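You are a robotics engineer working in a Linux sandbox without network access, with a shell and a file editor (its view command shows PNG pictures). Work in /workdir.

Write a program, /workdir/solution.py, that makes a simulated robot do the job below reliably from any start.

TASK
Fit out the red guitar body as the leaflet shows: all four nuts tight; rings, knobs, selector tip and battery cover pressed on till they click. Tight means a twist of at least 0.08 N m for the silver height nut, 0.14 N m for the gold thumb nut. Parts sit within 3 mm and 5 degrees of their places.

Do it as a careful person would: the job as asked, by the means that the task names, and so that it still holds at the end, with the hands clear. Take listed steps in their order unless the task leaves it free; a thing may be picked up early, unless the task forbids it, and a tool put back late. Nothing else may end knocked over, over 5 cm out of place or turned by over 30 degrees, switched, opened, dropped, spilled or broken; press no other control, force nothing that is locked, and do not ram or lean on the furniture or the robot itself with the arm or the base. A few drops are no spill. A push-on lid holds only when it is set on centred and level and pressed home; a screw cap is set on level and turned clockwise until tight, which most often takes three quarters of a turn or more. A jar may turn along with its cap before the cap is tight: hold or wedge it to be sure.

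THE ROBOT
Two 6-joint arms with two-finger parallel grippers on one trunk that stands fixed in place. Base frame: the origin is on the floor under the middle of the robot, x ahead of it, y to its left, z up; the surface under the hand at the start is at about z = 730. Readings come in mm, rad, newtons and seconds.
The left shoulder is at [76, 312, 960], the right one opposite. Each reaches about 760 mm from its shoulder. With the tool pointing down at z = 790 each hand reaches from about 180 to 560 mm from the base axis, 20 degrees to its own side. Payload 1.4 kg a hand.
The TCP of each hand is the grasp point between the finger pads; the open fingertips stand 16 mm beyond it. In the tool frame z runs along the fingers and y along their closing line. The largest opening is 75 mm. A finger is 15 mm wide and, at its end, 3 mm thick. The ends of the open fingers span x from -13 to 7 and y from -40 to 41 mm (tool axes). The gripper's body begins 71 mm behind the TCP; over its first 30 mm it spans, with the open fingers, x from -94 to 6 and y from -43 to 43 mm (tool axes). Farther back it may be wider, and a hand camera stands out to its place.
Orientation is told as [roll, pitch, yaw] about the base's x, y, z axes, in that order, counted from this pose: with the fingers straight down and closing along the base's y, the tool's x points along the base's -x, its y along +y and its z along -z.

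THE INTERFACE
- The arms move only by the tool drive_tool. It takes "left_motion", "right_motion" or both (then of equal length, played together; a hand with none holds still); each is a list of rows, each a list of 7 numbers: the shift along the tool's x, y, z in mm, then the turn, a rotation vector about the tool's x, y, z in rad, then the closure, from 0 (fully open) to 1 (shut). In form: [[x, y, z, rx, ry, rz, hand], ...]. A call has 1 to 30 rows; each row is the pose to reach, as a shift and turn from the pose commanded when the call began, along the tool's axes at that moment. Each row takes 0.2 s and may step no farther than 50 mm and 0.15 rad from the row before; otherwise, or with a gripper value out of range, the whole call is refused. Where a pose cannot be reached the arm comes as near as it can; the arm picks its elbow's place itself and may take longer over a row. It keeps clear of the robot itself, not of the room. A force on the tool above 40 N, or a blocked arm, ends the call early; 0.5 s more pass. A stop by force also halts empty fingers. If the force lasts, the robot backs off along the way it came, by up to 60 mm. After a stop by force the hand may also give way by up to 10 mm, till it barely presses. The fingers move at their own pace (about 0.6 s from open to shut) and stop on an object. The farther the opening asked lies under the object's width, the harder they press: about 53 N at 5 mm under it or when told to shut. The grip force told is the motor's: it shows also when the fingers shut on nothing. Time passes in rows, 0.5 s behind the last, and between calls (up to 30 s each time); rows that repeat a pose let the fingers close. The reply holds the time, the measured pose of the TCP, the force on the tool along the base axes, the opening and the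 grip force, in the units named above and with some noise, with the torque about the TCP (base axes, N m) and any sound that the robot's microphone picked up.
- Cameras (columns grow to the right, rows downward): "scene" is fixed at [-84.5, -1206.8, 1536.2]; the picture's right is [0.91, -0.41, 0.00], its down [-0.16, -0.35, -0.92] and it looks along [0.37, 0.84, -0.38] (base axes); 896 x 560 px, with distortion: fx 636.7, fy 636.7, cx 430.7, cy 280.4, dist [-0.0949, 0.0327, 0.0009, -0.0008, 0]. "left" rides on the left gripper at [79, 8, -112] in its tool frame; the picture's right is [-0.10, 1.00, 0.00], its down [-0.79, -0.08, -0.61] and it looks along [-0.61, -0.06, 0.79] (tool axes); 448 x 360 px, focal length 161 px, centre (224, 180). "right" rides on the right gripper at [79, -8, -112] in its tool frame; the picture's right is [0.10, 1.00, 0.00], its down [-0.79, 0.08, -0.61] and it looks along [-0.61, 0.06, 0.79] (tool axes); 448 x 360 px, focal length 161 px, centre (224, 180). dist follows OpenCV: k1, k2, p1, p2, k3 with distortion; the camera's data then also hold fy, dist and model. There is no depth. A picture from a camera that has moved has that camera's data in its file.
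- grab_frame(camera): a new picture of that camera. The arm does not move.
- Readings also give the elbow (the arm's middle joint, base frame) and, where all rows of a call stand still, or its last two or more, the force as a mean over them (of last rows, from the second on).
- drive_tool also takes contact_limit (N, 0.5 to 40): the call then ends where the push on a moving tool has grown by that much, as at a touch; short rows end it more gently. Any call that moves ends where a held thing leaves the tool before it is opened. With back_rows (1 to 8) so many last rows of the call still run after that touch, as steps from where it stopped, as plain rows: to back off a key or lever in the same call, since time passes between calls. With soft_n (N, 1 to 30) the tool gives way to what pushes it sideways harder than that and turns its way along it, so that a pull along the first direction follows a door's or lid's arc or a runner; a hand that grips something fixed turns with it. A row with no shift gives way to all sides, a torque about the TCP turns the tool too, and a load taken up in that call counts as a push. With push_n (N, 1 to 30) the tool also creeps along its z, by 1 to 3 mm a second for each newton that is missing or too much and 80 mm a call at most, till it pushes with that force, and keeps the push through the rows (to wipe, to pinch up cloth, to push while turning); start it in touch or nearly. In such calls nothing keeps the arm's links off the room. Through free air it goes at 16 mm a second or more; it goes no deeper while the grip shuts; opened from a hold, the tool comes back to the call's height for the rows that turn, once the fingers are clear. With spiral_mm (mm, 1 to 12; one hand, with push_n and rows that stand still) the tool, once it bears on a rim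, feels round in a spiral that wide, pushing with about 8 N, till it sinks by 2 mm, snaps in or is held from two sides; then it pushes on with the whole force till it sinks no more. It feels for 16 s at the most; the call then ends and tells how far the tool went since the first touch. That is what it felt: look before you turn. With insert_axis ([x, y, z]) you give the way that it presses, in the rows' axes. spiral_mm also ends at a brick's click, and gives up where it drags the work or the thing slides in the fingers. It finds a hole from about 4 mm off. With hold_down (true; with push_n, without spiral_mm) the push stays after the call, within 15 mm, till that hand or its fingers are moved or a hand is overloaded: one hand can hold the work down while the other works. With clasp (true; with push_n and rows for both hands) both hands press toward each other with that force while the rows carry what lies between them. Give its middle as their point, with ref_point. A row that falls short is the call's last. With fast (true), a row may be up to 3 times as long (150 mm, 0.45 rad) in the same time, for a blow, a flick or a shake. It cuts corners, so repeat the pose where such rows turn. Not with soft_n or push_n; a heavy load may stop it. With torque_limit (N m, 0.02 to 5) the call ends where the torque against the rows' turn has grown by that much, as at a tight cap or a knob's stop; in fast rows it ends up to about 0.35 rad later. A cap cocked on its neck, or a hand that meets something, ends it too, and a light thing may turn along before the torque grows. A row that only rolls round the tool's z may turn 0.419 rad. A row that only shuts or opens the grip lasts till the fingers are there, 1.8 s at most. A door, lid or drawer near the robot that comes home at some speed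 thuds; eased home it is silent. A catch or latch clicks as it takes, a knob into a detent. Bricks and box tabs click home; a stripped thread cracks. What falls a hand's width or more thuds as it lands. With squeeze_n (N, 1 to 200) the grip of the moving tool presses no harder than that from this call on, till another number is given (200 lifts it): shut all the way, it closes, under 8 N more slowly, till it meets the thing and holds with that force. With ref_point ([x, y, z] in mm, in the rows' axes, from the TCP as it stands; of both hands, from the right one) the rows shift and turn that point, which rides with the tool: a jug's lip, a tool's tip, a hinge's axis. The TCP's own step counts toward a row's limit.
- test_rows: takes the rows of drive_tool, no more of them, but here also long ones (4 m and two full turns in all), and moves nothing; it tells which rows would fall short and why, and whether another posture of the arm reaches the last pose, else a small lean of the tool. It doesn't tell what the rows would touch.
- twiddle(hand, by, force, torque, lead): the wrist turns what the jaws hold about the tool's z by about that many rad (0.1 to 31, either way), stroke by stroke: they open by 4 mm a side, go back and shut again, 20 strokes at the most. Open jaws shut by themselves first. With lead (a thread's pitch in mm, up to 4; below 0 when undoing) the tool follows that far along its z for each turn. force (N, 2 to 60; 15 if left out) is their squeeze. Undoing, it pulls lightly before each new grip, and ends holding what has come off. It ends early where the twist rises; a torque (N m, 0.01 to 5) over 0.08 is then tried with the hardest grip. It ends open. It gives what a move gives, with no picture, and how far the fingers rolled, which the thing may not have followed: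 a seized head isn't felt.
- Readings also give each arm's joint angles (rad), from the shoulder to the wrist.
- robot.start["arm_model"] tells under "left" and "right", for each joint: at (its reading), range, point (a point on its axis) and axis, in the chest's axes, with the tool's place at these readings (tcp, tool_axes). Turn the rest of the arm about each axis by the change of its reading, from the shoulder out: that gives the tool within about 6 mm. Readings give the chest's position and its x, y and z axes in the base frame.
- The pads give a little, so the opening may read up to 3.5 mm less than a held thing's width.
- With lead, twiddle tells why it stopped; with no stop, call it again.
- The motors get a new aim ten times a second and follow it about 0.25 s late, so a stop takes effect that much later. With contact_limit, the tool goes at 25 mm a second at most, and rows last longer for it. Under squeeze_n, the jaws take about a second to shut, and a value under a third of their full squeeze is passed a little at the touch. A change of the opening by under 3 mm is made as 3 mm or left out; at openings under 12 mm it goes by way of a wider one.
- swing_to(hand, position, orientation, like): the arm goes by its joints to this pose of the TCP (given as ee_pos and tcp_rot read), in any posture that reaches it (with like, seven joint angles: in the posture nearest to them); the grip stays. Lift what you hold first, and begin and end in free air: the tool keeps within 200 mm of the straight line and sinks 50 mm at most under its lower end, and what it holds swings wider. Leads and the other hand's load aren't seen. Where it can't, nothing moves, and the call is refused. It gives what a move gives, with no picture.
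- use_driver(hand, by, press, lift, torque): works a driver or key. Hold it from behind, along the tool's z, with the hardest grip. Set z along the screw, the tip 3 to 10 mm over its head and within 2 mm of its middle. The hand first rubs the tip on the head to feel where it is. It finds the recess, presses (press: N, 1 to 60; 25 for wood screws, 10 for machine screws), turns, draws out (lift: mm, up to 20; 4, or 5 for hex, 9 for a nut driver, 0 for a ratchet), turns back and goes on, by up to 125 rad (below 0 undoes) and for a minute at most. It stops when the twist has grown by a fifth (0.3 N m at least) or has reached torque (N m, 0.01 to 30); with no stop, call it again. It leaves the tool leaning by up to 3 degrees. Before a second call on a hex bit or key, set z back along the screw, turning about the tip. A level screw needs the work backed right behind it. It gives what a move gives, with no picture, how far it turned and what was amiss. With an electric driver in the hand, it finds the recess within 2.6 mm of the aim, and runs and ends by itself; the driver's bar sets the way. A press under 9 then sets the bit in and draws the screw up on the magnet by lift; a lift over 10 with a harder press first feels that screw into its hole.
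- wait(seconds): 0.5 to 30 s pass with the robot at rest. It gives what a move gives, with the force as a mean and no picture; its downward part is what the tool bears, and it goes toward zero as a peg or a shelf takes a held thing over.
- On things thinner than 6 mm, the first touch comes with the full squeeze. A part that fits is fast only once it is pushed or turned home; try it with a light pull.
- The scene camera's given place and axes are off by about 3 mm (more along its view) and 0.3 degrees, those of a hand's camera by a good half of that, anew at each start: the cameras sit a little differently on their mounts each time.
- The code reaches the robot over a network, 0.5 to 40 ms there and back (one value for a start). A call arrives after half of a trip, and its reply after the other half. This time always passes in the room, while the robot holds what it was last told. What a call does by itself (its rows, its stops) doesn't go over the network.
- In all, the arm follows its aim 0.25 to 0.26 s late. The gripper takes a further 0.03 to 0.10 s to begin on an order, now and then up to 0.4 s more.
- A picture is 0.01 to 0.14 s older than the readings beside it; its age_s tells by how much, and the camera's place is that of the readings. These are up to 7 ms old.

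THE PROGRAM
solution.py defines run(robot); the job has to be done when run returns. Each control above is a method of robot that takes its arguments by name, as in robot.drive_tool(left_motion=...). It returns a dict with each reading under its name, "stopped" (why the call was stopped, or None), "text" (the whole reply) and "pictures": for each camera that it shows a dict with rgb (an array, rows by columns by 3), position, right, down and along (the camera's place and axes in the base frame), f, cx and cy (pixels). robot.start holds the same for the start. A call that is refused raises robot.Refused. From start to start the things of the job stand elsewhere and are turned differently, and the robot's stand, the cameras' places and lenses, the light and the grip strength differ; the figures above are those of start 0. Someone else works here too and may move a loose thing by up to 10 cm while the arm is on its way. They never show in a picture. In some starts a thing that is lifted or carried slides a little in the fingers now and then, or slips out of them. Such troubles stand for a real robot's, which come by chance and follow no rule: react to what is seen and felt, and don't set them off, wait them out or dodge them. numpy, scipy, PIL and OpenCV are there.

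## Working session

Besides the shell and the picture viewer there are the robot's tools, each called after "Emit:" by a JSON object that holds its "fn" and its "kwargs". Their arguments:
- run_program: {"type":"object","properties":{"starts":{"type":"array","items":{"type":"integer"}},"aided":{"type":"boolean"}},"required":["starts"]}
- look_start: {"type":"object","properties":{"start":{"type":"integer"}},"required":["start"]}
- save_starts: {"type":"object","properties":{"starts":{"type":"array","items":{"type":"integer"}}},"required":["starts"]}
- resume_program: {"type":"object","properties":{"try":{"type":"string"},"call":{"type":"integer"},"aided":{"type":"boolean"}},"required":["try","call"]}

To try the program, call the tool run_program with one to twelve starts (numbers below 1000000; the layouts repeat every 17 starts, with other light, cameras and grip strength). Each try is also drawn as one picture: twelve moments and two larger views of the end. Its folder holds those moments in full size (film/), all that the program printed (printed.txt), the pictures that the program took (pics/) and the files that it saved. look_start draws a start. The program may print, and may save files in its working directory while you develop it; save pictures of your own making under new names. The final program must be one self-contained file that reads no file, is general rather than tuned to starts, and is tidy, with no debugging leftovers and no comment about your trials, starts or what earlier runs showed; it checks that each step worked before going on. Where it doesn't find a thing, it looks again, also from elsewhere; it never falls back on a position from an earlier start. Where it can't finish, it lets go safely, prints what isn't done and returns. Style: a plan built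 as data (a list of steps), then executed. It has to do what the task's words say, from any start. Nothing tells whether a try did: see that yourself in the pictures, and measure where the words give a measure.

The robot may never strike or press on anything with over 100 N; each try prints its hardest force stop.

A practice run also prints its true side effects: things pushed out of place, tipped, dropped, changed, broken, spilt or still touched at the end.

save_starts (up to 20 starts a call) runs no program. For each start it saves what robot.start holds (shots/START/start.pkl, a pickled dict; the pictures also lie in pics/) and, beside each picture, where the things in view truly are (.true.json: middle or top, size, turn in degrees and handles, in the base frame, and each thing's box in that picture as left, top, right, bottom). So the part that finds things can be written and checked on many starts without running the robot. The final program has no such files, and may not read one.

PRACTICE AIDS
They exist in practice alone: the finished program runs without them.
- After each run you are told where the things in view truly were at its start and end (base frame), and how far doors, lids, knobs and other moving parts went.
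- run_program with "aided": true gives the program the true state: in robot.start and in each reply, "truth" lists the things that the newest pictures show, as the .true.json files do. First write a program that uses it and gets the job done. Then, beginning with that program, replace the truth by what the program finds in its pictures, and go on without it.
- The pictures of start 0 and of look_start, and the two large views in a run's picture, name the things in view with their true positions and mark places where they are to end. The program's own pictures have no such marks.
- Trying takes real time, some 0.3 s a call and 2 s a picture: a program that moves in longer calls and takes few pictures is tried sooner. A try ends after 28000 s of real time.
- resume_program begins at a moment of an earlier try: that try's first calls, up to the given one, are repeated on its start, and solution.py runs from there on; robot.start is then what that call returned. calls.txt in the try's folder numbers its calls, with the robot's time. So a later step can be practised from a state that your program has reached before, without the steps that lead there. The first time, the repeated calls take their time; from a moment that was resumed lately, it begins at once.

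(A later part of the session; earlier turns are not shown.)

```bash
cd /workdir && cat dev/55_plan.py dev/80_job.py exp/rec.py exp/full.py
```

```text
# ---------------------------------------------------------------- planning grasps

PEGS = [(-180, 10), (-145, -120), (2, -97), (88, -114)]
STANDS = [(247, -45, 16, 0), (322, -50, 8, 0)]  # x, y, radius, top
STOPS = [(330, 0), (350, 120), (350, -120), (400, 230), (400, -230), (430, 340), (430, -340)]  # in the base frame
NEAREST = 295.0  # nothing is set down nearer to the robot than this
TRUNK_X = 165.0  # the hands stay farther ahead than this
MOVE_COST = 5.0
LEAST_ROOM = 4.5  # how far each finger has to stand off a part before it closes
GRAZE = 1.5  # how far a grasp may eat into the margins if there is no better one
NUT_ROOM = 6.0  # how far each finger stands off a nut between strokes


class Ground:
    """The height of whatever the hand must keep off, as a map, and the tool poses that have failed."""

    CELL, CORNER, SIZE = 1.5, np.array([-690.0, -480.0]), (920, 560)

    def __init__(self, parts, failed=()):
        self.failed = failed
        self.map = np.full(self.SIZE[::-1], TABLE_Z - BODY_Z, np.float32)
        self.add(BOARD, BOARD_Z - BODY_Z)
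        self.add(OUTLINE, 0)
        for body in (body for hollow in HOLLOWS for body in hollow.solids):
            self.add(body.corners[:, :2], body.corners[:, 2].min(), np.minimum)
        for x, y, r, top in [(x, y, 8, -12) for x, y in PEGS] + STANDS:
            self.add(circle(r, x, y), top)
        for y in range(LEAFLET_Y - 10, 300, 5):
            self.add(rectangle(2 * LEAFLET_X, 200, 0, y + 100), (y - LEAFLET_Y) * LEAFLET_SLOPE)
        for shape, T in [(POSTS, np.eye(4))] + [(part.kind.shape, part.pose) for part in parts]:
            for body in shape.solids:
                points = apply(T, body.corners)
                self.add(points[:, :2], points[:, 2].max())
        self.eroded = cv2.erode(self.map, np.ones((3, 3), np.uint8))
        self.maps = np.array([cv2.dilate(self.map, cv2.getStructuringElement(cv2.MORPH_ELLIPSE, (n, n))) + margin
                              for n, margin in ((5, 1.5), (3, 0.8), (13, 4.0), (7, 0.8))])

    def cells(self, xy):
        return np.clip(((xy - self.CORNER) / self.CELL).round(), 0, np.subtract(self.SIZE, 1)).astype(np.int32)

    def add(self, points, top, merge=np.maximum):
        cells = cv2.convexHull(self.cells(points))[:, 0]
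        (i, j), (k, m) = cells.min(0), cells.max(0) + 1
        window = self.map[j:m, i:k]
        inside = cv2.fillPoly(np.zeros(window.shape, np.uint8), [cells - [i, j]], 1) > 0
        window[inside] = merge(window[inside], top)

    def height(self, xy):
        cells = self.cells(xy)
        return self.map[cells[..., 1], cells[..., 0]]

    def floor(self, xy):
        """The height that surely bears a thing at these places."""
        cells = self.cells(xy)
        return self.eroded[cells[..., 1], cells[..., 0]]

    def clearance(self, geometry, poses, width):
        """How far each pose of a hand that is open so wide stays above everything: with scant and with ample margins."""
        points = hand_at(width, geometry.mount[1, 3]) @ poses[:, :3, :3].transpose(0, 2, 1) + poses[:, None, :3, 3]
        i, j = self.cells(points[..., :2]).transpose(2, 0, 1)
        return np.array([(points[..., 2] - self.maps[HAND_TIP + ample, j, i]).min(1) for ample in (0, 2)])

    def opening(self, geometry, tool, width):
        """The widest useful opening round a part for which there is room."""
        widths = np.minimum(width + 2 * np.linspace(LEAST_ROOM, 9, 4), FULL_OPENING)
        above = np.minimum(self.clearance(geometry, np.array([tool] * len(widths)), widths)[0], 0)
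        return widths[np.minimum.accumulate(above) >= above[0] - 0.3].max()

    def rests(self, kind, body):
        """Poses in which a part could be set down on the board, clear of other things and near the robot."""
        room = cv2.distanceTransform((self.map == BOARD_Z - BODY_Z).astype(np.uint8), cv2.DIST_L2, 3) * self.CELL
        xy = np.stack(np.meshgrid(*[np.arange(0, n, 4) for n in self.SIZE]), -1).reshape(-1, 2) * self.CELL + self.CORNER
        ahead = apply(body, at_height(xy, 0))[:, :2]
        worth = np.where(ahead[:, 0] > NEAREST, 4 * np.minimum(room[::4, ::4].ravel(), kind.radius + 30), -np.inf)
        for i in {(worth - np.linalg.norm(ahead - anchor, axis=1)).argmax() for anchor in STOPS}:
            for up in kind.rests:
                for yaw in np.arange(1 if kind.round and up[2] else 8) * np.pi / (8 if up[2] else 4):
                    pose = resting(kind, rot(yaw * Z) @ turn_onto(up, Z), np.r_[xy[i], BOARD_Z - BODY_Z])
                    cells = self.cells(apply(pose, kind.shape.edges[:, :3])[:, :2])
                    if room[cells[:, 1], cells[:, 0]].min() > 6:
                        yield pose


def pose_costs(hand, ground, poses, width, drop=0.0, graze=GRAZE, spare=0.06, room=LEAST_ROOM, cant_limit=0.6):
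    """What speaks against each tool pose (inf if it can't be taken), and how much higher it has to stay."""
    shape, T = poses.shape[:-2], poses.reshape(-1, 4, 4)
    width, body = np.broadcast_to(width, shape).ravel(), hand.geometry.body
    cost, lift = np.full(len(T), np.inf), np.zeros(len(T))
    cant, tilt = np.abs(T[:, 2, 1]), np.arccos(np.clip(-T[:, 2, 2], -1, 1))
    ahead = (body[0] @ T[..., :3] @ HAND_CORNERS.T).min(1) + T[..., 3] @ body[0]
    i = np.flatnonzero((cant < cant_limit) & (tilt < 1.25) & (ahead > TRUNK_X))
    slack = np.min([hand.chain.room(hand.geometry.rough_joints(frame(z * Z) @ T[i])) for z in (0, 30)], 0)
    i, slack = i[slack > spare], slack[slack > spare]
    openings = (width[i], np.minimum(width[i] + 2 * room, FULL_OPENING))
    scant, ample = np.min([ground.clearance(hand.geometry, T[i], w) for w in openings], 0)
    lift[i] = np.clip(-scant, 0, drop)
    short = np.maximum(-scant - drop, 0)
    total = 0.06 / np.minimum(slack, 0.3) + 1.5 * tilt[i] ** 2 + 6 * cant[i] ** 2 + 0.3 * lift[i] + 1.5 * short
    total += 0.3 / (1 + np.maximum(scant, 0)) + 0.4 * np.clip(-ample - lift[i], 0, 4)
    for F in ground.failed:
        turned = (1 - np.abs(T[i, :3, 1] @ F[:3, 1])) / 0.1 + (1 - T[i, :3, 2] @ F[:3, 2]) / 0.03
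        total += 2.5 * np.exp(-((T[i, :3, 3] - F[:3, 3]) ** 2).sum(1) / 20 ** 2 - turned)
    cost[i] = np.where(short <= graze, total, np.inf)
    return cost.reshape(shape), lift.reshape(shape)


def squared(kind, pose):
    """The same pose, but a round part is spun so that its y lies level."""
    if not kind.round or abs(pose[2, 2]) > 0.9999:
        return pose
    y = unit(cross(Z, pose[:3, 2]))
    return frame(pose[:3, 3], np.c_[cross(y, pose[:3, 2]), y, pose[:3, 2]])


def grasp_costs(hands, ground, kind, pose, **limits):
    """The cost of each hand's each grasp of a part at this pose, and the tool's pose for it."""
    g = kind.grasps
    T = (squared(kind, pose) @ kind.alike)[:, None] @ g.poses
    cost = np.array([pose_costs(hand, ground, T, g.width, **limits)[0] for hand in hands])
    return cost.min(1), T[cost.argmin(1), np.arange(len(g.cost))]


@dataclass
class Move:
    """One pick and place: the hand, the tool's pose at the part, the width of the hold, and where the part goes."""
    hand: "Hand"
    tool: np.ndarray
    width: float
    target: np.ndarray
    final: bool


def plan_move(hands, ground, part, step, goal, taker=None, move_cost=MOVE_COST):
    """The first move of the cheapest way to bring a part to its goal, with stops on the board if need be."""
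    kind, g = part.kind, part.kind.grasps
    take, tools = grasp_costs(hands, ground, kind, part.pose)
    take = take + g.cost + [[0 if taker in (None, hand) else 2] for hand in hands]
    leaning = np.arccos(np.clip(np.abs(g.poses[:, 2, 2]) if kind.two_sided else -g.poses[:, 2, 2], -1, 1))
    there = grasp_costs(hands, ground, kind, goal, drop=step.drop, graze=0.2)[0]
    onward = np.where(g.final, 1.5 * there + g.cost + (18 if step.clicks else 9) * leaning ** 2, np.inf)
    ways = [(take + onward + (0 if part.upright else np.inf), None)]
    stops = []
    if np.isfinite(take.min()) and ways[0][0].min() > move_cost + 3:
        for pose in ground.rests(kind, hands[0].geometry.body):
            cost = grasp_costs(hands, ground, kind, pose)[0]
            aslant = np.min([cost[:, like] + 0.4 * abs(slant) for slant, like in kind.toppled.items()], 0)
            stops.append((pose, cost + g.cost, aslant if pose[2, 2] > 0.9 else cost + 3))
        between = np.full_like(onward, np.inf)
        for _ in range(4 if stops else 0):
            totals = np.array([put + (again + (np.minimum(onward, between) if pose[2, 2] > 0.9 else between)).min()
                               for pose, again, put in stops]) + move_cost
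            between = totals.min(0)
            ways.append((take + between, totals.argmin(0)))
    cost, which = min(ways, key=lambda way: way[0].min())
    say(f"    plan {cost.min():.1f} take {take.min():.1f} onward {onward.min():.1f} stops {len(stops)}")
    if not np.isfinite(cost.min()):
        return None
    h, j = np.unravel_index(cost.argmin(), cost.shape)
    return Move(hands[h], tools[h, j], g.width[j], goal if which is None else stops[which[h, j]][0], which is None)


def plan_stroke(hands, ground, nut):
    """The hand, the tool's first pose and the angle of the best stroke that turns a nut clockwise."""
    g, best = nut.kind.grasps, (np.inf, None)
    tools = (nut.seat @ nut.kind.alike[:ROUND])[::-1, None] @ g.poses
    for hand in hands:
        worst = cost = pose_costs(hand, ground, tools, g.width, graze=0.2, spare=0.08, room=NUT_ROOM)[0]
        for steps in range(1, ROUND // 2 + 1):
            worst = np.maximum(worst, np.roll(cost, -steps, 0))
            total = worst + 1.5 * g.cost + 12 / steps
            if total.min() < best[0]:
                best = (total.min(), (hand, tools[np.unravel_index(total.argmin(), total.shape)], 2 * np.pi * steps / ROUND))
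    return best[1]


def top_of(part, side=np.zeros(3)):
    """A point on a part's top face, as near to its middle (shifted to this side) as may be."""
    points, normals = apply(part.pose, part.kind.skin), unit(part.kind.facing) @ part.pose[2, :3]
    points = points[normals > normals.max() - 0.1]
    points = points[part.kind.shape.gap(apply(inv(part.pose), points + 6 * Z)) > 3]
    far = np.linalg.norm((points - part.place - side)[:, :2], axis=1)
    first = points[(far - 0.5 * points[:, 2]).argmin()]
    return points[np.linalg.norm(points - first, axis=1) < 6].mean(0)


def plan_touch(hands, ground, point, shift=np.zeros(3)):
    """The cost, the hand and the tool's pose with which shut fingers best touch a point and follow it by a shift."""
    best, tips = (np.inf, None, None), np.array([[-7.5, 0, 16], [0, 0, 16], [7, 0, 16]])
    for hand in hands:
        axis, tools = unit(cross(point - hand.shoulder, Z)), []
        for lean, aside, yaw in itertools.product(np.arange(0, 1.1, 0.17), (-0.5, 0, 0.5), np.arange(16) * np.pi / 8):
            R = rot(lean * rot(aside * Z) @ axis) @ rot(yaw * Z) @ DOWN
            tools.append(frame(point - R @ tips[(tips @ R[2] + [0.5, 0, 0.5]).argmin()], R))
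        cost = np.max([pose_costs(hand, ground, frame(shift * share + Z) @ np.array(tools), 0.0, room=0, cant_limit=0.9)[0]
                       for share in ((0, 0.25, 0.5, 0.75, 1) if shift.any() else (0,))], 0)
        best = min(best, (cost.min(), hand, tools[cost.argmin()]), key=lambda entry: entry[0])
    return best


def plan_slide(hands, ground, part):
    """The shift by which a part that can't be taken where it lies is best slid over the bench, or None."""
    best, point, skin = (np.inf, None), top_of(part), apply(part.pose, part.kind.skin)
    for length, heading in itertools.product((6, 11, 20, 40, 70, 150), np.arange(12) * np.pi / 6):
        shift = length * rot(heading * Z) @ X
        swept, end = skin + np.linspace(0, 1, 12)[1:, None, None] * shift, part.place + shift
        brink = min((end[:2] - TABLE.min(0)).min(), (TABLE.max(0) - end[:2]).min())
        if brink > 12 and (ground.floor(swept[..., :2]) < swept[..., 2] + 2).all():
            take = (grasp_costs(hands, ground, part.kind, frame(shift) @ part.pose)[0] + part.kind.grasps.cost).min()
            cost = min(take, 10 + min(np.linalg.norm(end - hand.shoulder) for hand in hands) / 15) + length / 60
            cost += 40 / brink
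            if cost < best[0]:
                cost += plan_touch(hands, ground, point, shift)[0]
                best = min(best, (cost, shift), key=lambda entry: entry[0])
    return best[1]


# ---------------------------------------------------------------- the job


@dataclass(eq=False)
class Step:
    """One part of the leaflet, and how it goes on."""
    number: int  # of the leaflet's picture
    kind: Kind
    seat: tuple  # the part's middle when it is home
    entry: float  # how far over its seat, or its first thread, it meets the rim
    drop: float = 0.0  # how far over its seat it may be let go
    thread: float = 0.0  # how far it is screwed down
    twist: float = 0.0  # and with how many N m at least
    clicks: bool = False
    on: Kind = None  # the fitted part that it goes onto and is lined up with
    covers: str = None  # the pocket that it hides

    def goal(self, base=None):
        """Where the part goes in; on a base, it follows that one's play."""
        pose = frame(np.add(self.seat, self.thread * Z))
        return pose if base is None else base.pose @ inv(base.seat) @ pose


PLAN = [
    Step(2, HEIGHT_NUT, (BRIDGE_X, BRIDGE_Y, 6), 14.5, drop=2, thread=5, twist=0.08),
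    Step(2, HEIGHT_NUT, (BRIDGE_X, -BRIDGE_Y, 6), 14.5, drop=2, thread=5, twist=0.08),
    Step(2, TAILPIECE, (TAIL_X, 0, 9), 22.5, drop=6),
    Step(3, BRIDGE, (BRIDGE_X, 0, 15), 11.5, drop=4),
    Step(3, THUMB_NUT, (TAIL_X, TAIL_Y, 22), 3.2, thread=6, twist=0.14),
    Step(3, THUMB_NUT, (TAIL_X, -TAIL_Y, 22), 3.2, thread=6, twist=0.14),
    Step(4, SILVER_PICKUP, (PICKUP_X[0], 0, -1), 14, drop=6, covers="silver pickup"),
    Step(4, BLACK_PICKUP, (PICKUP_X[1], 0, -1), 14, drop=6, covers="black pickup"),
    Step(5, RING, (PICKUP_X[0], 0, 4), 11.6, clicks=True, on=SILVER_PICKUP),
    Step(5, RING, (PICKUP_X[1], 0, 4), 11.6, clicks=True, on=BLACK_PICKUP),
    Step(6, BATTERY, (*BATTERY_AT, -14), 22.5, drop=16),
    Step(6, SELECTOR, (*SELECTOR_AT, 5), 16, drop=5, covers="selector"),
    Step(6, PLATE, (*PLATE_AT, 2), 14.5, drop=5, covers="plate"),
    Step(7, COVER, (*BATTERY_AT, 5), 4, clicks=True, covers="battery"),
    Step(7, TIP, (*SELECTOR_AT, 23.5), 11.5, clicks=True, on=SELECTOR),
    Step(7, KNOB, (PLATE_AT[0] + SHAFT_X, PLATE_AT[1], 15), 12, clicks=True, on=PLATE),
    Step(7, KNOB, (PLATE_AT[0] - SHAFT_X, PLATE_AT[1], 15), 12, clicks=True, on=PLATE),
]
TRIES = 5


def do_step(bench, step):
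    """Carry one step out, with new tries after troubles."""
    part = None
    for tries_left in reversed(range(TRIES)):
        try:
            if part not in bench.parts:
                part = bench.place(step)
            bench.make_sure(part, step)
            if step.thread:
                bench.tighten(part, step)
            return
        except Trouble as trouble:
            say(f"  TROUBLE {trouble} | {last_stop()}")
            with contextlib.suppress(Trouble):
                bench.recover()
            if not tries_left:
                raise Trouble(f"at step {step.number} of the leaflet, {trouble}") from trouble


def run(robot):
    bench, left = Bench(robot), list(PLAN)
    try:
        bench.start_up()
        say(known_parts(bench))
        while left:
            do_step(bench, left[0])
            del left[0]
    except Trouble as trouble:
        print(f"Stopped: {trouble}.")
    for hand in sorted(bench.hands, key=lambda hand: hand is not bench.busy):
        with contextlib.suppress(Trouble):
            hand.travel(PARKED)
    print("Not done: " + ", ".join(step.kind.name for step in left) if left else "The guitar is fitted out.")


import pickle, time, traceback
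LOG = []
np.set_printoptions(suppress=True, precision=1, linewidth=200)
class Rec:
    "records every call"
    def __init__(s, robot):
        s.r, s.start, s.Refused, s.n, s.truth, s.t = robot, robot.start, robot.Refused, 0, robot.start.get('truth'), 0
    def __getattr__(s, name):
        def call(**kw):
            rep = getattr(s.r, name)(**kw); s.n += 1; s.t = rep.get('t', s.t)
            if rep.get('truth'): s.truth = rep['truth']
            keep = dict(rep)
            if keep.get('pictures'): keep['pictures'] = {c: {**p, 'rgb': cv2.imencode('.png', np.ascontiguousarray(p['rgb']), [cv2.IMWRITE_PNG_COMPRESSION, 1])[1]} for c, p in keep['pictures'].items()}
            LOG.append(dict(n=s.n, call=name, args=kw, reply=keep))
            return rep
        return call
def note(**kw):
    if kw.get('tag') == 'text':
        if 'heard' in kw['text']: say('    ' + kw['text'][kw['text'].index('heard'):][:60])
    else: LOG.append(dict(call='note', **kw))
def dump(robot, hands):
    pickle.dump(dict(log=LOG, start=robot.start, geo={h.side: {k: v for k, v in h.geometry.__dict__.items() if k != 'chain'} for h in hands}), open('log.pkl', 'wb'))
T0 = time.time(); real_run = run; BENCH = []
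_init = Bench.__init__
def _new(self, robot): _init(self, robot); BENCH.append(self)
Bench.__init__ = _new
NAMES = {'black guitar pickup': BLACK_PICKUP, 'silver guitar pickup': SILVER_PICKUP, 'silver guitar bridge': BRIDGE, 'gold tailpiece': TAILPIECE, 'silver control plate': PLATE, 'pickup selector': SELECTOR, 'blue preamp battery': BATTERY, 'cream pickup ring': RING, 'silver height nut': HEIGHT_NUT, 'gold thumb nut': THUMB_NUT, 'black control knob': KNOB, 'orange selector tip': TIP, 'black battery cover': COVER}
def say(text): open('say.txt', 'a').write(text + '\n'); note(tag='say', text=text)
def extra(text): return ' | '.join(l for l in text.split('\n') if not l.startswith(('left_', 'right_', 'chest', 'head', 't:', 'left joints', 'right joints', 'truth')))[:300]
def reading(hand):
    r = hand.reply; s = hand.side
    return 'z %.1f F %s w %.1f' % (hand.pose[2, 3], r[s + '_ft_force'], hand.width)
def _true(hand, part):
    b = hand.geometry.body; B = frame([1.35, .9, 0]) @ inv(frame([467 + 50 * round((b[0, 3] - 467) / 50), 42 + 50 * round((b[1, 3] - 42) / 50), 778], rot(-np.pi / 2 * Z)))
    ts = [(apply(B, t['centre']), t) for t in hand.robot.truth or [] if NAMES.get(t['name']) is part.kind]
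    return min(ts, key=lambda a: np.linalg.norm(a[0] - part.place)) if ts else (None, None)
def against_truth(hand, part):
    p, t = _true(hand, part)
    return '' if t is None else 'err %s trueT %s' % (part.place - p, t.get('tilt'))
def truth_only(hand, part):
    if not hand.robot.start.get('truth'): return ''
    p, t = _true(hand, part)
    return '' if t is None else 'true %s yaw %s T %s' % (p, t['yaw'], t.get('tilt'))
def known_parts(bench):
    seen = {}
    for e in LOG:
        for t in (e.get('reply') or {}).get('truth') or []: seen[(t['name'], tuple(np.round(np.array(t['centre']) / 8)))] = t
    h = bench.hands[0]; keep = h.robot.truth; h.robot.truth = list(seen.values()); out = []
    for p in bench.parts:
        q, t = _true(h, p)
        if t is not None and np.linalg.norm(q - p.place) > 8: out.append('%s off %.0f' % (p.kind.name, np.linalg.norm(q - p.place)))
    h.robot.truth = keep
    return 'body %s known %d %s' % (h.geometry.body[:2, 3], len(bench.parts), out)
def run(robot):
    robot = Rec(robot)
    try: real_run(robot)
    except Exception: say(traceback.format_exc()); print('CRASH')
    say('end t %.0f call %d real %.0f cpu %.0f' % (robot.t, robot.n, time.time() - T0, time.process_time()))
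    dump(robot, BENCH[0].hands)
def last_stroke():
    e = [e for e in LOG if e['call'] == 'drive_tool'][-1]; r = e['reply']; side = 'left' if 'left_motion' in e['args'] else 'right'
    return 'Tz %s %s' % (r[side + '_wrist_torque'][2], (r['stopped'] or '')[:60])
def last_stop():
    for e in LOG[::-1][:12]:
        if e['call'] == 'drive_tool' and (e['reply']['stopped'] or 'out of reach' in e['reply']['text']): return extra(e['reply']['text'])
    return ''
FAILED, BUGS = [], []
_do_step = do_step
def do_step(bench, step):
    robot = bench.hands[0].robot
    say(f"{step.kind.name} t {robot.t:.0f} call {robot.n} real {time.time() - T0:.0f} cpu {time.process_time():.0f}")
    if step.on in FAILED: return
    try: return _do_step(bench, step)
    except Trouble as error: say(f'  FAILED {error}'); print('FAILED', step.kind.name)
    except Exception:
        say('  BUG ' + traceback.format_exc()[-700:]); print('BUG', step.kind.name); BUGS.append(1)
        if len(BUGS) > 1: raise
        with contextlib.suppress(Trouble): bench.recover()
    FAILED.append(step.kind)
```

```bash
cd /workdir && sed -n 1,260p dev/70_act.py
```

```text
# ---------------------------------------------------------------- handling the parts

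HOVER = 42.0  # how far over a grasp the hand takes its last look
NUT_TURNS = 6  # from the first thread to the stop
NUT_SQUEEZE = 45
SIDE_VIEWS = ((-30, 0, 230, 0.3, 0.9, 0), (-60, 0, 210, 0.1, 1.5, 0.3), (0, -30, 210, 0.6, 0.4, -0.3),
              (-40, 0, 200, 0, -0.5, 0.3), (-30, 0, 220, 0.4, -1.4, -0.1), (-60, -20, 190, 0.7, -0.3, 0.1))
SURVEY = ((0, -190), (220, -140), (430, -140), (430, 90), (240, 90), (60, 140))  # mirrored for the left hand


class Bench:
    """The two hands, what is known of the parts, and the skills to handle them."""

    def __init__(self, robot):
        self.hands = [Hand(robot, side) for side in ("left", "right")]
        self.parts, self.busy, self.chart, self.bare = [], None, None, Ground([])
        self.body_marks = {name: (shape, np.eye(4)) for name, shape in {**POCKETS, "posts": POSTS}.items()}
        self.fixed_marks = [(BOARD_EDGE, np.eye(4)), *self.body_marks.values()]
        self.shift = np.eye(4)  # how far the body has moved between its pegs
        self.trying, self.failed = None, []  # tool poses

    @property
    def clicks(self):
        return sum(hand.clicks for hand in self.hands)

    def ground(self, *without):
        return Ground([part for part in self.parts if part not in without], self.failed)

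    def use(self, hand):
        """Get the other hand out of the way."""
        if self.busy not in (None, hand):
            self.busy.travel(PARKED, 0)
        self.busy = hand

    # Looking

    def screens(self):
        return FIXTURES + [(part.kind.shape, part.pose) for part in self.parts if part.fitted]

    def look(self, hand):
        """A picture that puts the hand into the frame of the board."""
        view = hand.look()
        learn_from(hand, view, self.fixed_marks, self.screens())
        return view

    def look_at_body(self, hand):
        """A picture that puts the hand into the frame of the body."""
        view = hand.look()
        found = learn_from(hand, view, list(self.body_marks.values()), self.screens(), self.shift, BODY_PLAY)
        if found is not None:
            self.shift = levelled(found, 0)
        return view

    def watch(self, hand):
        """Look, and bring the list of the loose parts in line with what is seen."""
        view = self.look(hand)
        self.chart.add(view, self.screens())
        earlier, self.parts = self.parts, [part for part in self.parts if part.fitted]
        for kind in KINDS:
            taken = [part.place for part in self.parts if part.kind is kind]
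            for spot in self.chart.spots(kind, taken, kind.count - len(taken)):
                same = [part for part in earlier if part.kind is kind and part not in self.parts
                        and np.linalg.norm((part.place - spot)[:2]) < 14 + 0.3 * kind.radius]
                part = same[0] if same else Part(kind, resting(kind, np.eye(3), spot))
                distance = np.linalg.norm(view.eye - spot)
                if distance < min(0.75 * part.seen_at, 330) and view.shows(spot[None] + 7 * Z, 12)[0]:
                    part.pose, part.seen_at = locate(kind, [view], self.bare, spot, False)[1], distance
                self.parts.append(part)
        return view

    def face(self, hand, target, distance, *angles, floor=SAFE_Z):
        """Turn a hand's camera on a spot; False if the arm can't."""
        goal = hand.reachable_gaze(np.array(target, float), distance, *angles, floor=floor)
        if goal is not None:
            self.use(hand)
            hand.opening = FULL_OPENING
            hand.travel(goal, 4)
        return goal is not None

    def watch_spot(self, hand, *how, **options):
        return self.watch(hand) if self.face(hand, *how, **options) else None

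    def survey(self, hand, turn=0.0):
        for x, y in SURVEY:
            self.watch_spot(hand, (-hand.chain.mirror * x, y, BOARD_Z - BODY_Z), 240, 0.1, turn)

    def start_up(self):
        """Let each arm learn where it truly is over the body, and find the parts."""
        for hand in sorted(self.hands, key=lambda hand: hand.q[0]):
            hand.travel(PARKED, 0)
        for hand in self.hands:
            self.use(hand)
            hand.relax()
            hand.geometry.fit_mount([hand.robot.start["pictures"][hand.side]], FULL_OPENING)
            find_body(hand, self.fixed_marks)
            hand.ground, self.chart = self.bare, self.chart or Chart(self.bare, hand.geometry.body)
            for x, y, *how in SIDE_VIEWS:
                self.watch_spot(hand, (x, y, 0), *how)
            self.survey(hand)
        del self.fixed_marks[1:]

    def nearest_hand(self, place):
        return min(self.hands, key=lambda hand: np.linalg.norm(place - hand.shoulder) - 60 * (hand is self.busy))

    def find(self, kind, near=None):
        """A loose part of this kind; if none is known, the bench is searched again from other sides."""
        for turn in (0.9, -0.9, 0.0, None):
            loose = [part for part in self.parts if part.kind is kind and not part.fitted]
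            if loose:
                return loose[0] if near is None else min(loose, key=lambda part: np.linalg.norm(part.place - near))
            if turn is not None:
                say(f"  searching for the {kind.name}")
                self.chart.weight *= 0.1
                for hand in sorted(self.hands, key=lambda hand: hand is not self.busy):
                    self.watch_spot(hand, (-40, 0, 0), 220, 0.1, turn)
                    self.survey(hand, turn)
        raise Trouble(f"no {kind.name} was found")

    def examine(self, part, views, ground):
        """Find a loose part's pose in these views; False unless they all show it there."""
        kind = part.kind
        part.pose = locate(kind, views, ground, part.place)[1]
        likeness = np.array([Likeness(kind, [view], part.place).of(part.pose) for view in views])
        edges = np.array([fit([view], kind.shape, part.pose, spread(0.5, 0.01), (2,)).score for view in views])
        shown = ((likeness > max(0.15, 0.3 * likeness.max())) | (edges > 0.5)).all() and likeness.max() > 0.15
        part.seen_at = 0 if shown else 200
        say(f"  seen {likeness.round(2).tolist()} {edges.round(2).tolist()} {part.place} T{np.degrees(angle(part.pose[:3, 2], Z)):.0f} {against_truth(self.busy, part)}")
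        return shown

    # Taking and setting down

    def sight(self, step, goal, near, move_cost):
        """Look at a loose part from aside and from over it; gives the part and the move that takes it."""
        kind, hand, blocked = step.kind, None, 0
        for turn in (0.8, -0.8, 0.0) * 3:
            part = self.find(kind, near)
            if hand is None or np.linalg.norm(part.place - near) > 60:
                hand = self.nearest_hand(part.place)
            near, move = part.place, None
            views = [self.watch_spot(hand, near, 175, 0.0, turn, floor=near[2] + 45)]
            if views[0] is None:
                self.chart.forget(kind, near, kind.radius + 20)
                self.parts.remove(part)
            while part in self.parts and len(views) < 5:
                ground, planned = self.ground(part), part.pose
                if not self.examine(part, views[-3:], ground):
                    break
                pose = kind.nearest(part.pose, planned)
                if move and apart(pose, planned, 25) < 2.5:
                    part.pose, move.tool = pose, pose @ inv(planned) @ move.tool
                    return part, move
                earlier, move = move, plan_move(self.hands, ground, part, step, goal, hand, move_cost)
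                if move is None:
                    blocked += 1
                    if blocked % 2 == 0:
                        near = self.slide(part)
                    break
                if move.hand is not hand:
                    hand = move.hand
                    break
                if earlier and apart(earlier.tool, move.tool) < 20:
                    return part, move
                hand.opening = ground.opening(hand.geometry, move.tool, move.width)
                hand.travel(raised(move.tool, HOVER), 3)
                views.append(self.watch(hand))
        raise Trouble(f"no way was found to take the {kind.name}")

    def touch(self, hand, tool, look):
        """Set shut fingers on a thing."""
        self.use(hand)
        hand.opening, self.trying = 0.0, tool
        hand.travel(raised(tool, HOVER), 3)
        look(hand)
        hand.settle(raised(tool, 10), 1.5)
        hand.glide(tool)

    def slide(self, part):
        """Draw a part that can't be taken where it lies over the bench; gives where it should be then."""
        ground = self.ground(part)
        shift = plan_slide(self.hands, ground, part)
        if shift is None:
            raise Trouble(f"there is no room to take the {part.kind.name}")
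        _, hand, tool = plan_touch(self.hands, ground, top_of(part), shift)
        say(f"  slide by {shift} {hand.side} tilt {np.degrees(angle(tool[:3, 2], -Z)):.0f}")
        self.touch(hand, tool, self.look)
        for share in np.linspace(0, 1, int(np.linalg.norm(shift) / 40) + 2):
            miss = hand.glide(frame(share * shift) @ tool, 4 * (0.5 * unit(share * shift) - Z), shake=0)
            say(f"    miss {miss[:3]} {reading(hand)}")
        hand.rise(HOVER)
        self.chart.forget(part.kind, part.place, part.kind.radius + 25)
        self.parts.remove(part)
        self.watch_spot(hand, part.place + shift, 230)
        return part.place + shift

    def pick(self, part, move):
        hand, self.trying = move.hand, move.tool
        hand.opening = self.ground(part).opening(hand.geometry, move.tool, move.width)
        hand.settle(raised(move.tool, 18), 1.5)
        miss = hand.glide(move.tool)
        if np.linalg.norm(miss[:3]) > 2:
            miss = hand.glide(move.tool, shake=1.4)
        say(f"  {hand.side} tilt {np.degrees(angle(move.tool[:3, 2], -Z)):.0f} final {move.final} opening {hand.opening:.0f} miss {miss[:3]}")
        if np.linalg.norm(miss[:3]) > 4:
            raise Trouble(f"the fingers did not get round the {part.kind.name}")
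        hand.grip(0, squeeze_n=200)
        say(f"  width {hand.width} of {move.width}")
        if not -3.6 < hand.width - move.width < 2.5 or hand.width < 1:
            raise Trouble(f"the {part.kind.name} did not lie between the fingers as planned")
        hand.load, hand.hold = part, inv(move.tool) @ part.pose
        hand.hold[::2, 3] = (inv(hand.pose) @ part.pose)[::2, 3]
        self.chart.forget(part.kind, part.place, part.kind.radius + 25)
        hand.rise(35)
        self.trying = None
        self.refit_load(hand, self.look(hand))

    def refit_load(self, hand, view):
        """Bring the hold up to date with a picture; gives how far the load has moved in the fingers."""
        part, start, R = hand.load, view.tool @ hand.hold, view.tool[:3, :3]
        sight = unit(start[:3, 3] - view.eye)
        cov = in_axes(R, spread([1.2, 0.5, 1.2], [0.01, 0.02, 0.015]))
        cov[:3, :3] -= 0.9 * np.outer(cov[:3, :3] @ sight, cov[:3, :3] @ sight) / (sight @ cov[:3, :3] @ sight)
        result = fit([view], part.kind.shape, start, cov, (4, 3, 2))
        likeness, steps = Likeness(part.kind, [view], start[:3, 3]), RANDOM.normal(size=(300, 2))
        slid = evolve(likeness, Rotation.from_rotvec(steps[:, :1] * 0.15 * R[:, 1]).as_matrix() @ start[:3, :3],
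                      start[:3, 3] + steps[:, 1:] * 4 * Z, 1.5 * Z, 0.06 * R[:, 1], (1.2, 1.2, 0.5, 0.5, 0.5), along=True)
        other = fit([view], part.kind.shape, slid, cov, (2, 2))
        gain = likeness.of(other.pose) - likeness.of(result.pose)
        if gain > 0.15 and other.score > result.score + 0.08:
            result = other
        moved = apart(start, result.pose, part.kind.radius)
        note(tag="load", twist=twist_to(hand.hold, inv(view.tool) @ result.pose), score=result.score, pose=result.pose, view=view.pose, kind=part.kind.name)
        if result.score > 0.3:
            hand.hold = inv(view.tool) @ result.pose
        part.pose = view.tool @ hand.hold
        say(f"    load {result.score:.2f} value {likeness.of(result.pose):.2f} gain {gain:.2f} moved {moved:.1f} {against_truth(hand, part)}")
        return moved

    def put(self, hand, target):
        """Set the load down on the bench, aslant if it has to be and will fall upright."""
        part = hand.load
        kind, ground = part.kind, self.ground(part)
        spot = np.r_[target[:2, 3], ground.height(target[:2, 3])]
        slants = np.linspace(-1, 1, 17) * kind.topple * (target[2, 2] > 0.9)
        turns = [target @ alike @ frame(R=rot(slant * hand.hold[1, :3])) for slant in slants for alike in kind.alike]
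        tools = np.array([resting(kind, T[:3, :3], spot) for T in turns]) @ inv(hand.hold)
        cost, lift = pose_costs(hand, ground, tools, hand.width, 4, spare=0.02)
        cost += 5 * np.abs(slants).repeat(len(kind.alike))
        if not np.isfinite(cost.min()):
            raise Trouble(f"the {kind.name} can't be set down in this hold")
        tool = raised(tools[cost.argmin()], lift[cost.argmin()])
        hand.travel(raised(tool, 25), 1)
        hand.settle(raised(tool, 12), 2.5)
        miss = hand.glide(tool)
        say(f"  put at {spot} tilt {np.degrees(angle(tool[:3, 2], -Z)):.0f} slant {np.degrees(slants[cost.argmin() // len(kind.alike)]):.0f} lift {lift[cost.argmin()]:.1f} miss {miss[:3]}")
        self.let_go(hand)
        self.parts.remove(part)
        hand.rise(HOVER)
        self.watch(hand)
```

```bash
cd /workdir && sed -n 261,500p dev/70_act.py
```

```text
        return spot

    def let_go(self, hand):
        part, hand.load = hand.load, None
        for opening in (hand.width + 5, self.ground(part).opening(hand.geometry, hand.pose, hand.width + 1)):
            hand.grip(opening)

    def fetch(self, step, goal):
        """Take a part in a hold in which it can be fitted, setting it down between holds if need be; gives the hand."""
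        near = None
        for moves in range(7):
            part, move = self.sight(step, goal, near, MOVE_COST * (1 + moves))
            self.pick(part, move)
            if move.final:
                return move.hand
            near = self.put(move.hand, move.target)
        raise Trouble(f"no good hold of the {step.kind.name} was found")

    def recover(self):
        """After a trouble, rise clear, and set a part that is still held down on the bench."""
        hand = self.busy
        hand.relax()
        if hand.load and hand.width < 1:
            say("  lost the load")
            self.parts.remove(hand.load)
            hand.load = None
        elif self.trying is not None:
            self.failed.append(self.trying)
        place, self.trying = hand.pose[:3, 3], None
        if hand.load is None and hand.opening == 0:
            hand.grip(hand.width + 2 * LEAST_ROOM, squeeze_n=200)
        with contextlib.suppress(Trouble):
            hand.rise(max(-hand.headroom(hand.pose), 5))
        if hand.load is None:
            self.watch_spot(hand, [*place[:2], BOARD_Z - BODY_Z], 230)
            return
        self.refit_load(hand, self.look(hand))
        targets = self.ground(hand.load).rests(hand.load.kind, hand.geometry.body)
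        for target in sorted(targets, key=lambda T: np.linalg.norm(T[:3, 3] - place) - 300 * T[2, 2]):
            with contextlib.suppress(Trouble):
                if hand.load:
                    self.put(hand, target)

    # Fitting

    def refit_base(self, hand, view, part):
        cov = spread([1.0, 1.0, 0.3], [0.003, 0.003, 0.02]) + hand.geometry.doubt(hand.q, hand.lag, part.place)
        result = fit([view], part.kind.shape, part.pose, cov, (3, 2, 2), screens=self.screens())
        note(tag="fit", score=result.score, pose=result.pose, view=view.pose, kind=part.kind.name)
        say(f"    base {result.score:.2f} {result.pose[:3, 3]}")
        return result.pose if result.score > 0.4 else part.pose

    def insert(self, hand, step, base):
        """Bring the load over its place and dab it on the rim, each time where the hole most likely is, till it sinks in."""
        part = hand.load
        tools = step.goal(base) @ part.kind.alike @ inv(hand.hold)
        cost, lift = pose_costs(hand, self.ground(part), tools, hand.width, step.drop + 1, spare=0.02)
        if not np.isfinite(cost.min()):
            raise Trouble(f"the {part.kind.name} can't be brought to its place in this hold")
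        tool, lift = tools[cost.argmin()], lift[cost.argmin()]
        goal, self.trying = tool @ hand.hold, tool
        say(f"  fitting at tilt {np.degrees(angle(tool[:3, 2], -Z)):.0f} lift {lift:.1f}")

        def aim():
            view = self.look_at_body(hand)
            moved = self.refit_load(hand, view)
            shift = self.refit_base(hand, view, base) @ inv(base.pose) if base else np.eye(4)
            return frame(apply(shift, goal[:3, 3]), levelled(shift, 0)[:3, :3] @ goal[:3, :3]) @ inv(hand.hold), moved

        top, enough = step.entry, min(0.6 * step.entry, 5.0)
        hand.travel(raised(tool, top + 22), 3)
        hand.settle(raised(aim()[0], top + 9), 2)
        grid = np.stack(np.meshgrid(*[np.arange(-5, 5.1, 0.25)] * 2), -1)
        far = (grid ** 2).sum(-1)
        belief = fresh = np.exp(-far / (2 * 1.1 ** 2)) + 0.05 * np.exp(-far / (2 * 2.5 ** 2))
        for attempt in range(24):
            tool, moved = aim()
            belief = fresh if moved > 2.5 else belief
            feeling = attempt == 0 and step.entry < 6
            offset = 4.5 * unit(tool[:2, 1]) if feeling else grid.reshape(-1, 2)[cv2.GaussianBlur(belief, (0, 0), 3).argmax()]
            landed, now = self.dab(hand, tool, offset, top, 1 if feeling else 4)
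            say(f"  dab {attempt} aim {offset} top {top:.1f} landed {landed} now {now}")
            if now[2] < top - enough and np.linalg.norm(now[:2]) < 7 and not feeling:
                return self.sink(hand, tool, lift)
            belief = belief * (1 - 0.6 * np.exp(-(((grid - landed[:2]) ** 2).sum(-1) / 1.2 ** 2) ** 2))
            top = now[2] if feeling else max(top, min(now[2], top + 2))
            hand.glide(raised(hand.pose, top + 7 - now[2]), shake=0)
        raise Trouble(f"the {part.kind.name} did not go in")

    def dab(self, hand, tool, offset, top, stirs):
        """Come down on one spot and stir; gives where the tool landed and where it got to, from its goal."""
        hand.settle(hand.over(frame(tool[:3, 3] + [*offset, top], tool[:3, :3]), 5), 1.2)
        hand.dip(hand.pose[2, 3] - tool[2, 3] - top + 2.5)
        landed = now = twist_to(tool, hand.pose)[:3]
        for _ in range(stirs):
            before = now[2]
            hand.wiggle()
            now = twist_to(tool, hand.pose)[:3]
            if now[2] < top - 6 or before - now[2] < 0.7:
                break
        return landed, now

    def sink(self, hand, tool, lift):
        """Lower a load that has entered its hole, as far as the fingers can follow."""
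        goal = frame([*hand.pose[:2, 3], tool[2, 3] + lift], tool[:3, :3])
        left = hand.glide(raised(goal, -1.5))[2] - 1.5 if hand.pose[2, 3] > goal[2, 3] + 2 else 0
        for force in (2, 4, 6, 8):
            say(f"  sink left {left:.1f} {reading(hand)}")
            if left < 1.5:
                break
            hand.wiggle(force, 4)
            left = hand.pose[2, 3] - goal[2, 3]
        if left > 4:
            raise Trouble(f"the {hand.load.kind.name} stuck on its way in")

    def press_home(self, hand, point=None):
        """Press harder and harder till there is a click."""
        clicks = self.clicks
        for force in range(12, 49, 6):
            if hand.press(force, point) > 33 or self.clicks > clicks:
                break

    def place(self, step):
        """Fetch a part, put it in its place, press it on if it is to click, and let go; gives the part."""
        base = next((part for part in self.parts if part.fitted and part.kind is step.on), None)
        hand = self.fetch(step, step.goal(base))
        part, clicks = hand.load, self.clicks
        try:
            self.insert(hand, step, base)
            if step.clicks and self.clicks == clicks:
                self.press_home(hand)
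        except Trouble:
            if not step.clicks or self.clicks == clicks:
                raise
        self.let_go(hand)
        part.pose, part.seat, part.fitted, self.trying = step.goal(base), frame(step.seat), True, None
        part.clicked = self.clicks > clicks
        hand.rise(HOVER)
        return part

    def inspect(self, part, home):
        """Where a part truly sits that should be at home, from one view or, in doubt, from more; None if it is not there."""
        hand, kind, views = self.busy, part.kind, []
        cov = spread([0.8, 0.8, 4], [0.05, 0.05, 0.02])
        for turn in (None, 1.2, -1.2):
            if turn is None or self.face(hand, home[:3, 3], 150, 0.2, turn):
                views.append(self.look_at_body(hand))
                fits = [fit(views, kind.shape, raised(home, high), cov, (3, 2, 2), home, self.screens())
                        for high in (0, 3, 7, 12)]
                best = max(fits, key=lambda result: result.score - 0.015 * apart(result.pose, home, 20))
                note(tag="fit", score=best.score, pose=best.pose, view=views[-1].pose, kind=kind.name)
                say(f"  inspect {best.score:.2f} n {best.amount:.0f} like {Likeness(kind, views, home[:3, 3]).of(best.pose):.2f} off {twist_to(home, best.pose) * [1, 1, 1, 57, 57, 57]} {truth_only(hand, part)}")
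                if best.score > 0.4 and sits(best.pose, home):
                    break
        return best.pose if best.score > 0.4 or Likeness(kind, views, home[:3, 3]).of(best.pose) > 0 else None

    def poke(self, part, side, to_click):
        """Press on a part's top, toward this side, with shut fingers."""
        point = top_of(part, side)
        _, hand, tool = plan_touch(self.hands, self.ground(part), point)
        if hand is None:
            return
        say(f"  poke at {point} {hand.side} tilt {np.degrees(angle(tool[:3, 2], -Z)):.0f}")
        clicks = self.clicks
        self.touch(hand, tool, self.look_at_body)
        if to_click:
            self.press_home(hand, apply(inv(tool), point))
        else:
            hand.wiggle(5, 2)
        part.clicked |= self.clicks > clicks
        hand.rise(HOVER)
        hand.grip(40)

    def make_sure(self, part, step):
        """See that a part sits in its place and has clicked if it should; if not, help it down, or give it up as loose."""
        home = part.pose
        for side in (0 * X, X, -X, None):
            pose = self.inspect(part, home)
            sitting = pose is not None and sits(pose, home)
            if part.clicked or sitting and not step.clicks or part.turned and pose is not None:
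                if step.covers:
                    part.pose = levelled(pose, home[2, 3]) if sitting else home
                    self.body_marks[step.covers] = (part.kind.shape, part.pose)
                return
            if pose is None or side is None:
                break
            uphill = unit(-pose[:3, 2] * [1, 1, 0] + 0.05 * side) * (pose[2, 2] < 0.997 or side.any())
            part.pose = pose
            try:
                self.poke(part, 0.6 * part.kind.radius * uphill, step.clicks)
            finally:
                part.pose = home
        self.parts.remove(part)
        raise Trouble(f"the {part.kind.name} did not come to sit in its place")

    def tighten(self, nut, step):
        """Screw a nut down, stroke by stroke, till its twist stops the hand twice running."""
        plan = plan_stroke(self.hands, self.ground(nut), nut)
        if plan is None:
            raise Trouble(f"no way was found to turn the {nut.kind.name}")
        hand, tool, turn = plan
        centre, width, whole, stops = nut.seat[:3, 3], nut.kind.pinches[0].width, 2 * np.pi * NUT_TURNS, 0
        self.use(hand)
        hand.opening, self.trying = width + 2 * NUT_ROOM, tool
        hand.travel(raised(tool, HOVER), 3)
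        say(f"  strokes {hand.side} tilt {np.degrees(angle(tool[:3, 2], -Z)):.0f} turn {np.degrees(turn):.0f}")
        for stroke in range(int(1.5 * whole / turn) + 6):
            if stroke == 0 or stops:
                self.look_at_body(hand)
            high = step.thread * max(0, 1 - (nut.turned + turn / 2) / whole)
            start, nut.pose = raised(tool, high), raised(nut.seat, high)
            hand.settle(raised(start, 12), 2.5)
            miss = hand.glide(start)
            hand.grip(0, squeeze_n=NUT_SQUEEZE)
            if abs(hand.width - width + 1) > 2.6:
                raise Trouble(f"the {nut.kind.name} was not between the fingers")
            before = hand.pose
            through = hand.circle(start, centre, -turn, 2.0, torque_limit=step.twist + 0.08)
            swung = hand.pose @ inv(before)
            made = (1 - np.arctan2(swung[1, 0], swung[0, 0])) % (2 * np.pi) - 1
            nut.turned += made
            stops = 0 if through else stops + 1 if made < 0.35 else 1
            say(f"    turned {nut.turned / 2 / np.pi:.2f} made {made:.2f} stops {stops} miss {miss[:3]} w {hand.width} {last_stroke()} {truth_only(hand, nut)}")
            hand.grip(width + 2 * NUT_ROOM, squeeze_n=200)
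            end = frame(centre, rot(-made * Z)) @ frame(-centre) @ raised(start, 18)
            hand.glide(end, shake=0, step=8)
            if stops >= (2 if nut.turned > 0.975 * whole else 5):
                hand.rise(HOVER - 18)
                nut.pose, self.trying = nut.seat, None
                pose = self.inspect(nut, nut.seat)
                if pose is None or pose[2, 3] < centre[2] + 2.5:
                    return
                raise Trouble(f"the {nut.kind.name} stuck before it was down")
            hand.circle(end, centre, made)
        raise Trouble(f"the {nut.kind.name} did not come tight")


def sits(pose, home):
    miss = twist_to(home, pose)
    return np.linalg.norm(miss[:3]) < 2.5 and np.linalg.norm(miss[3:]) < 0.08
```

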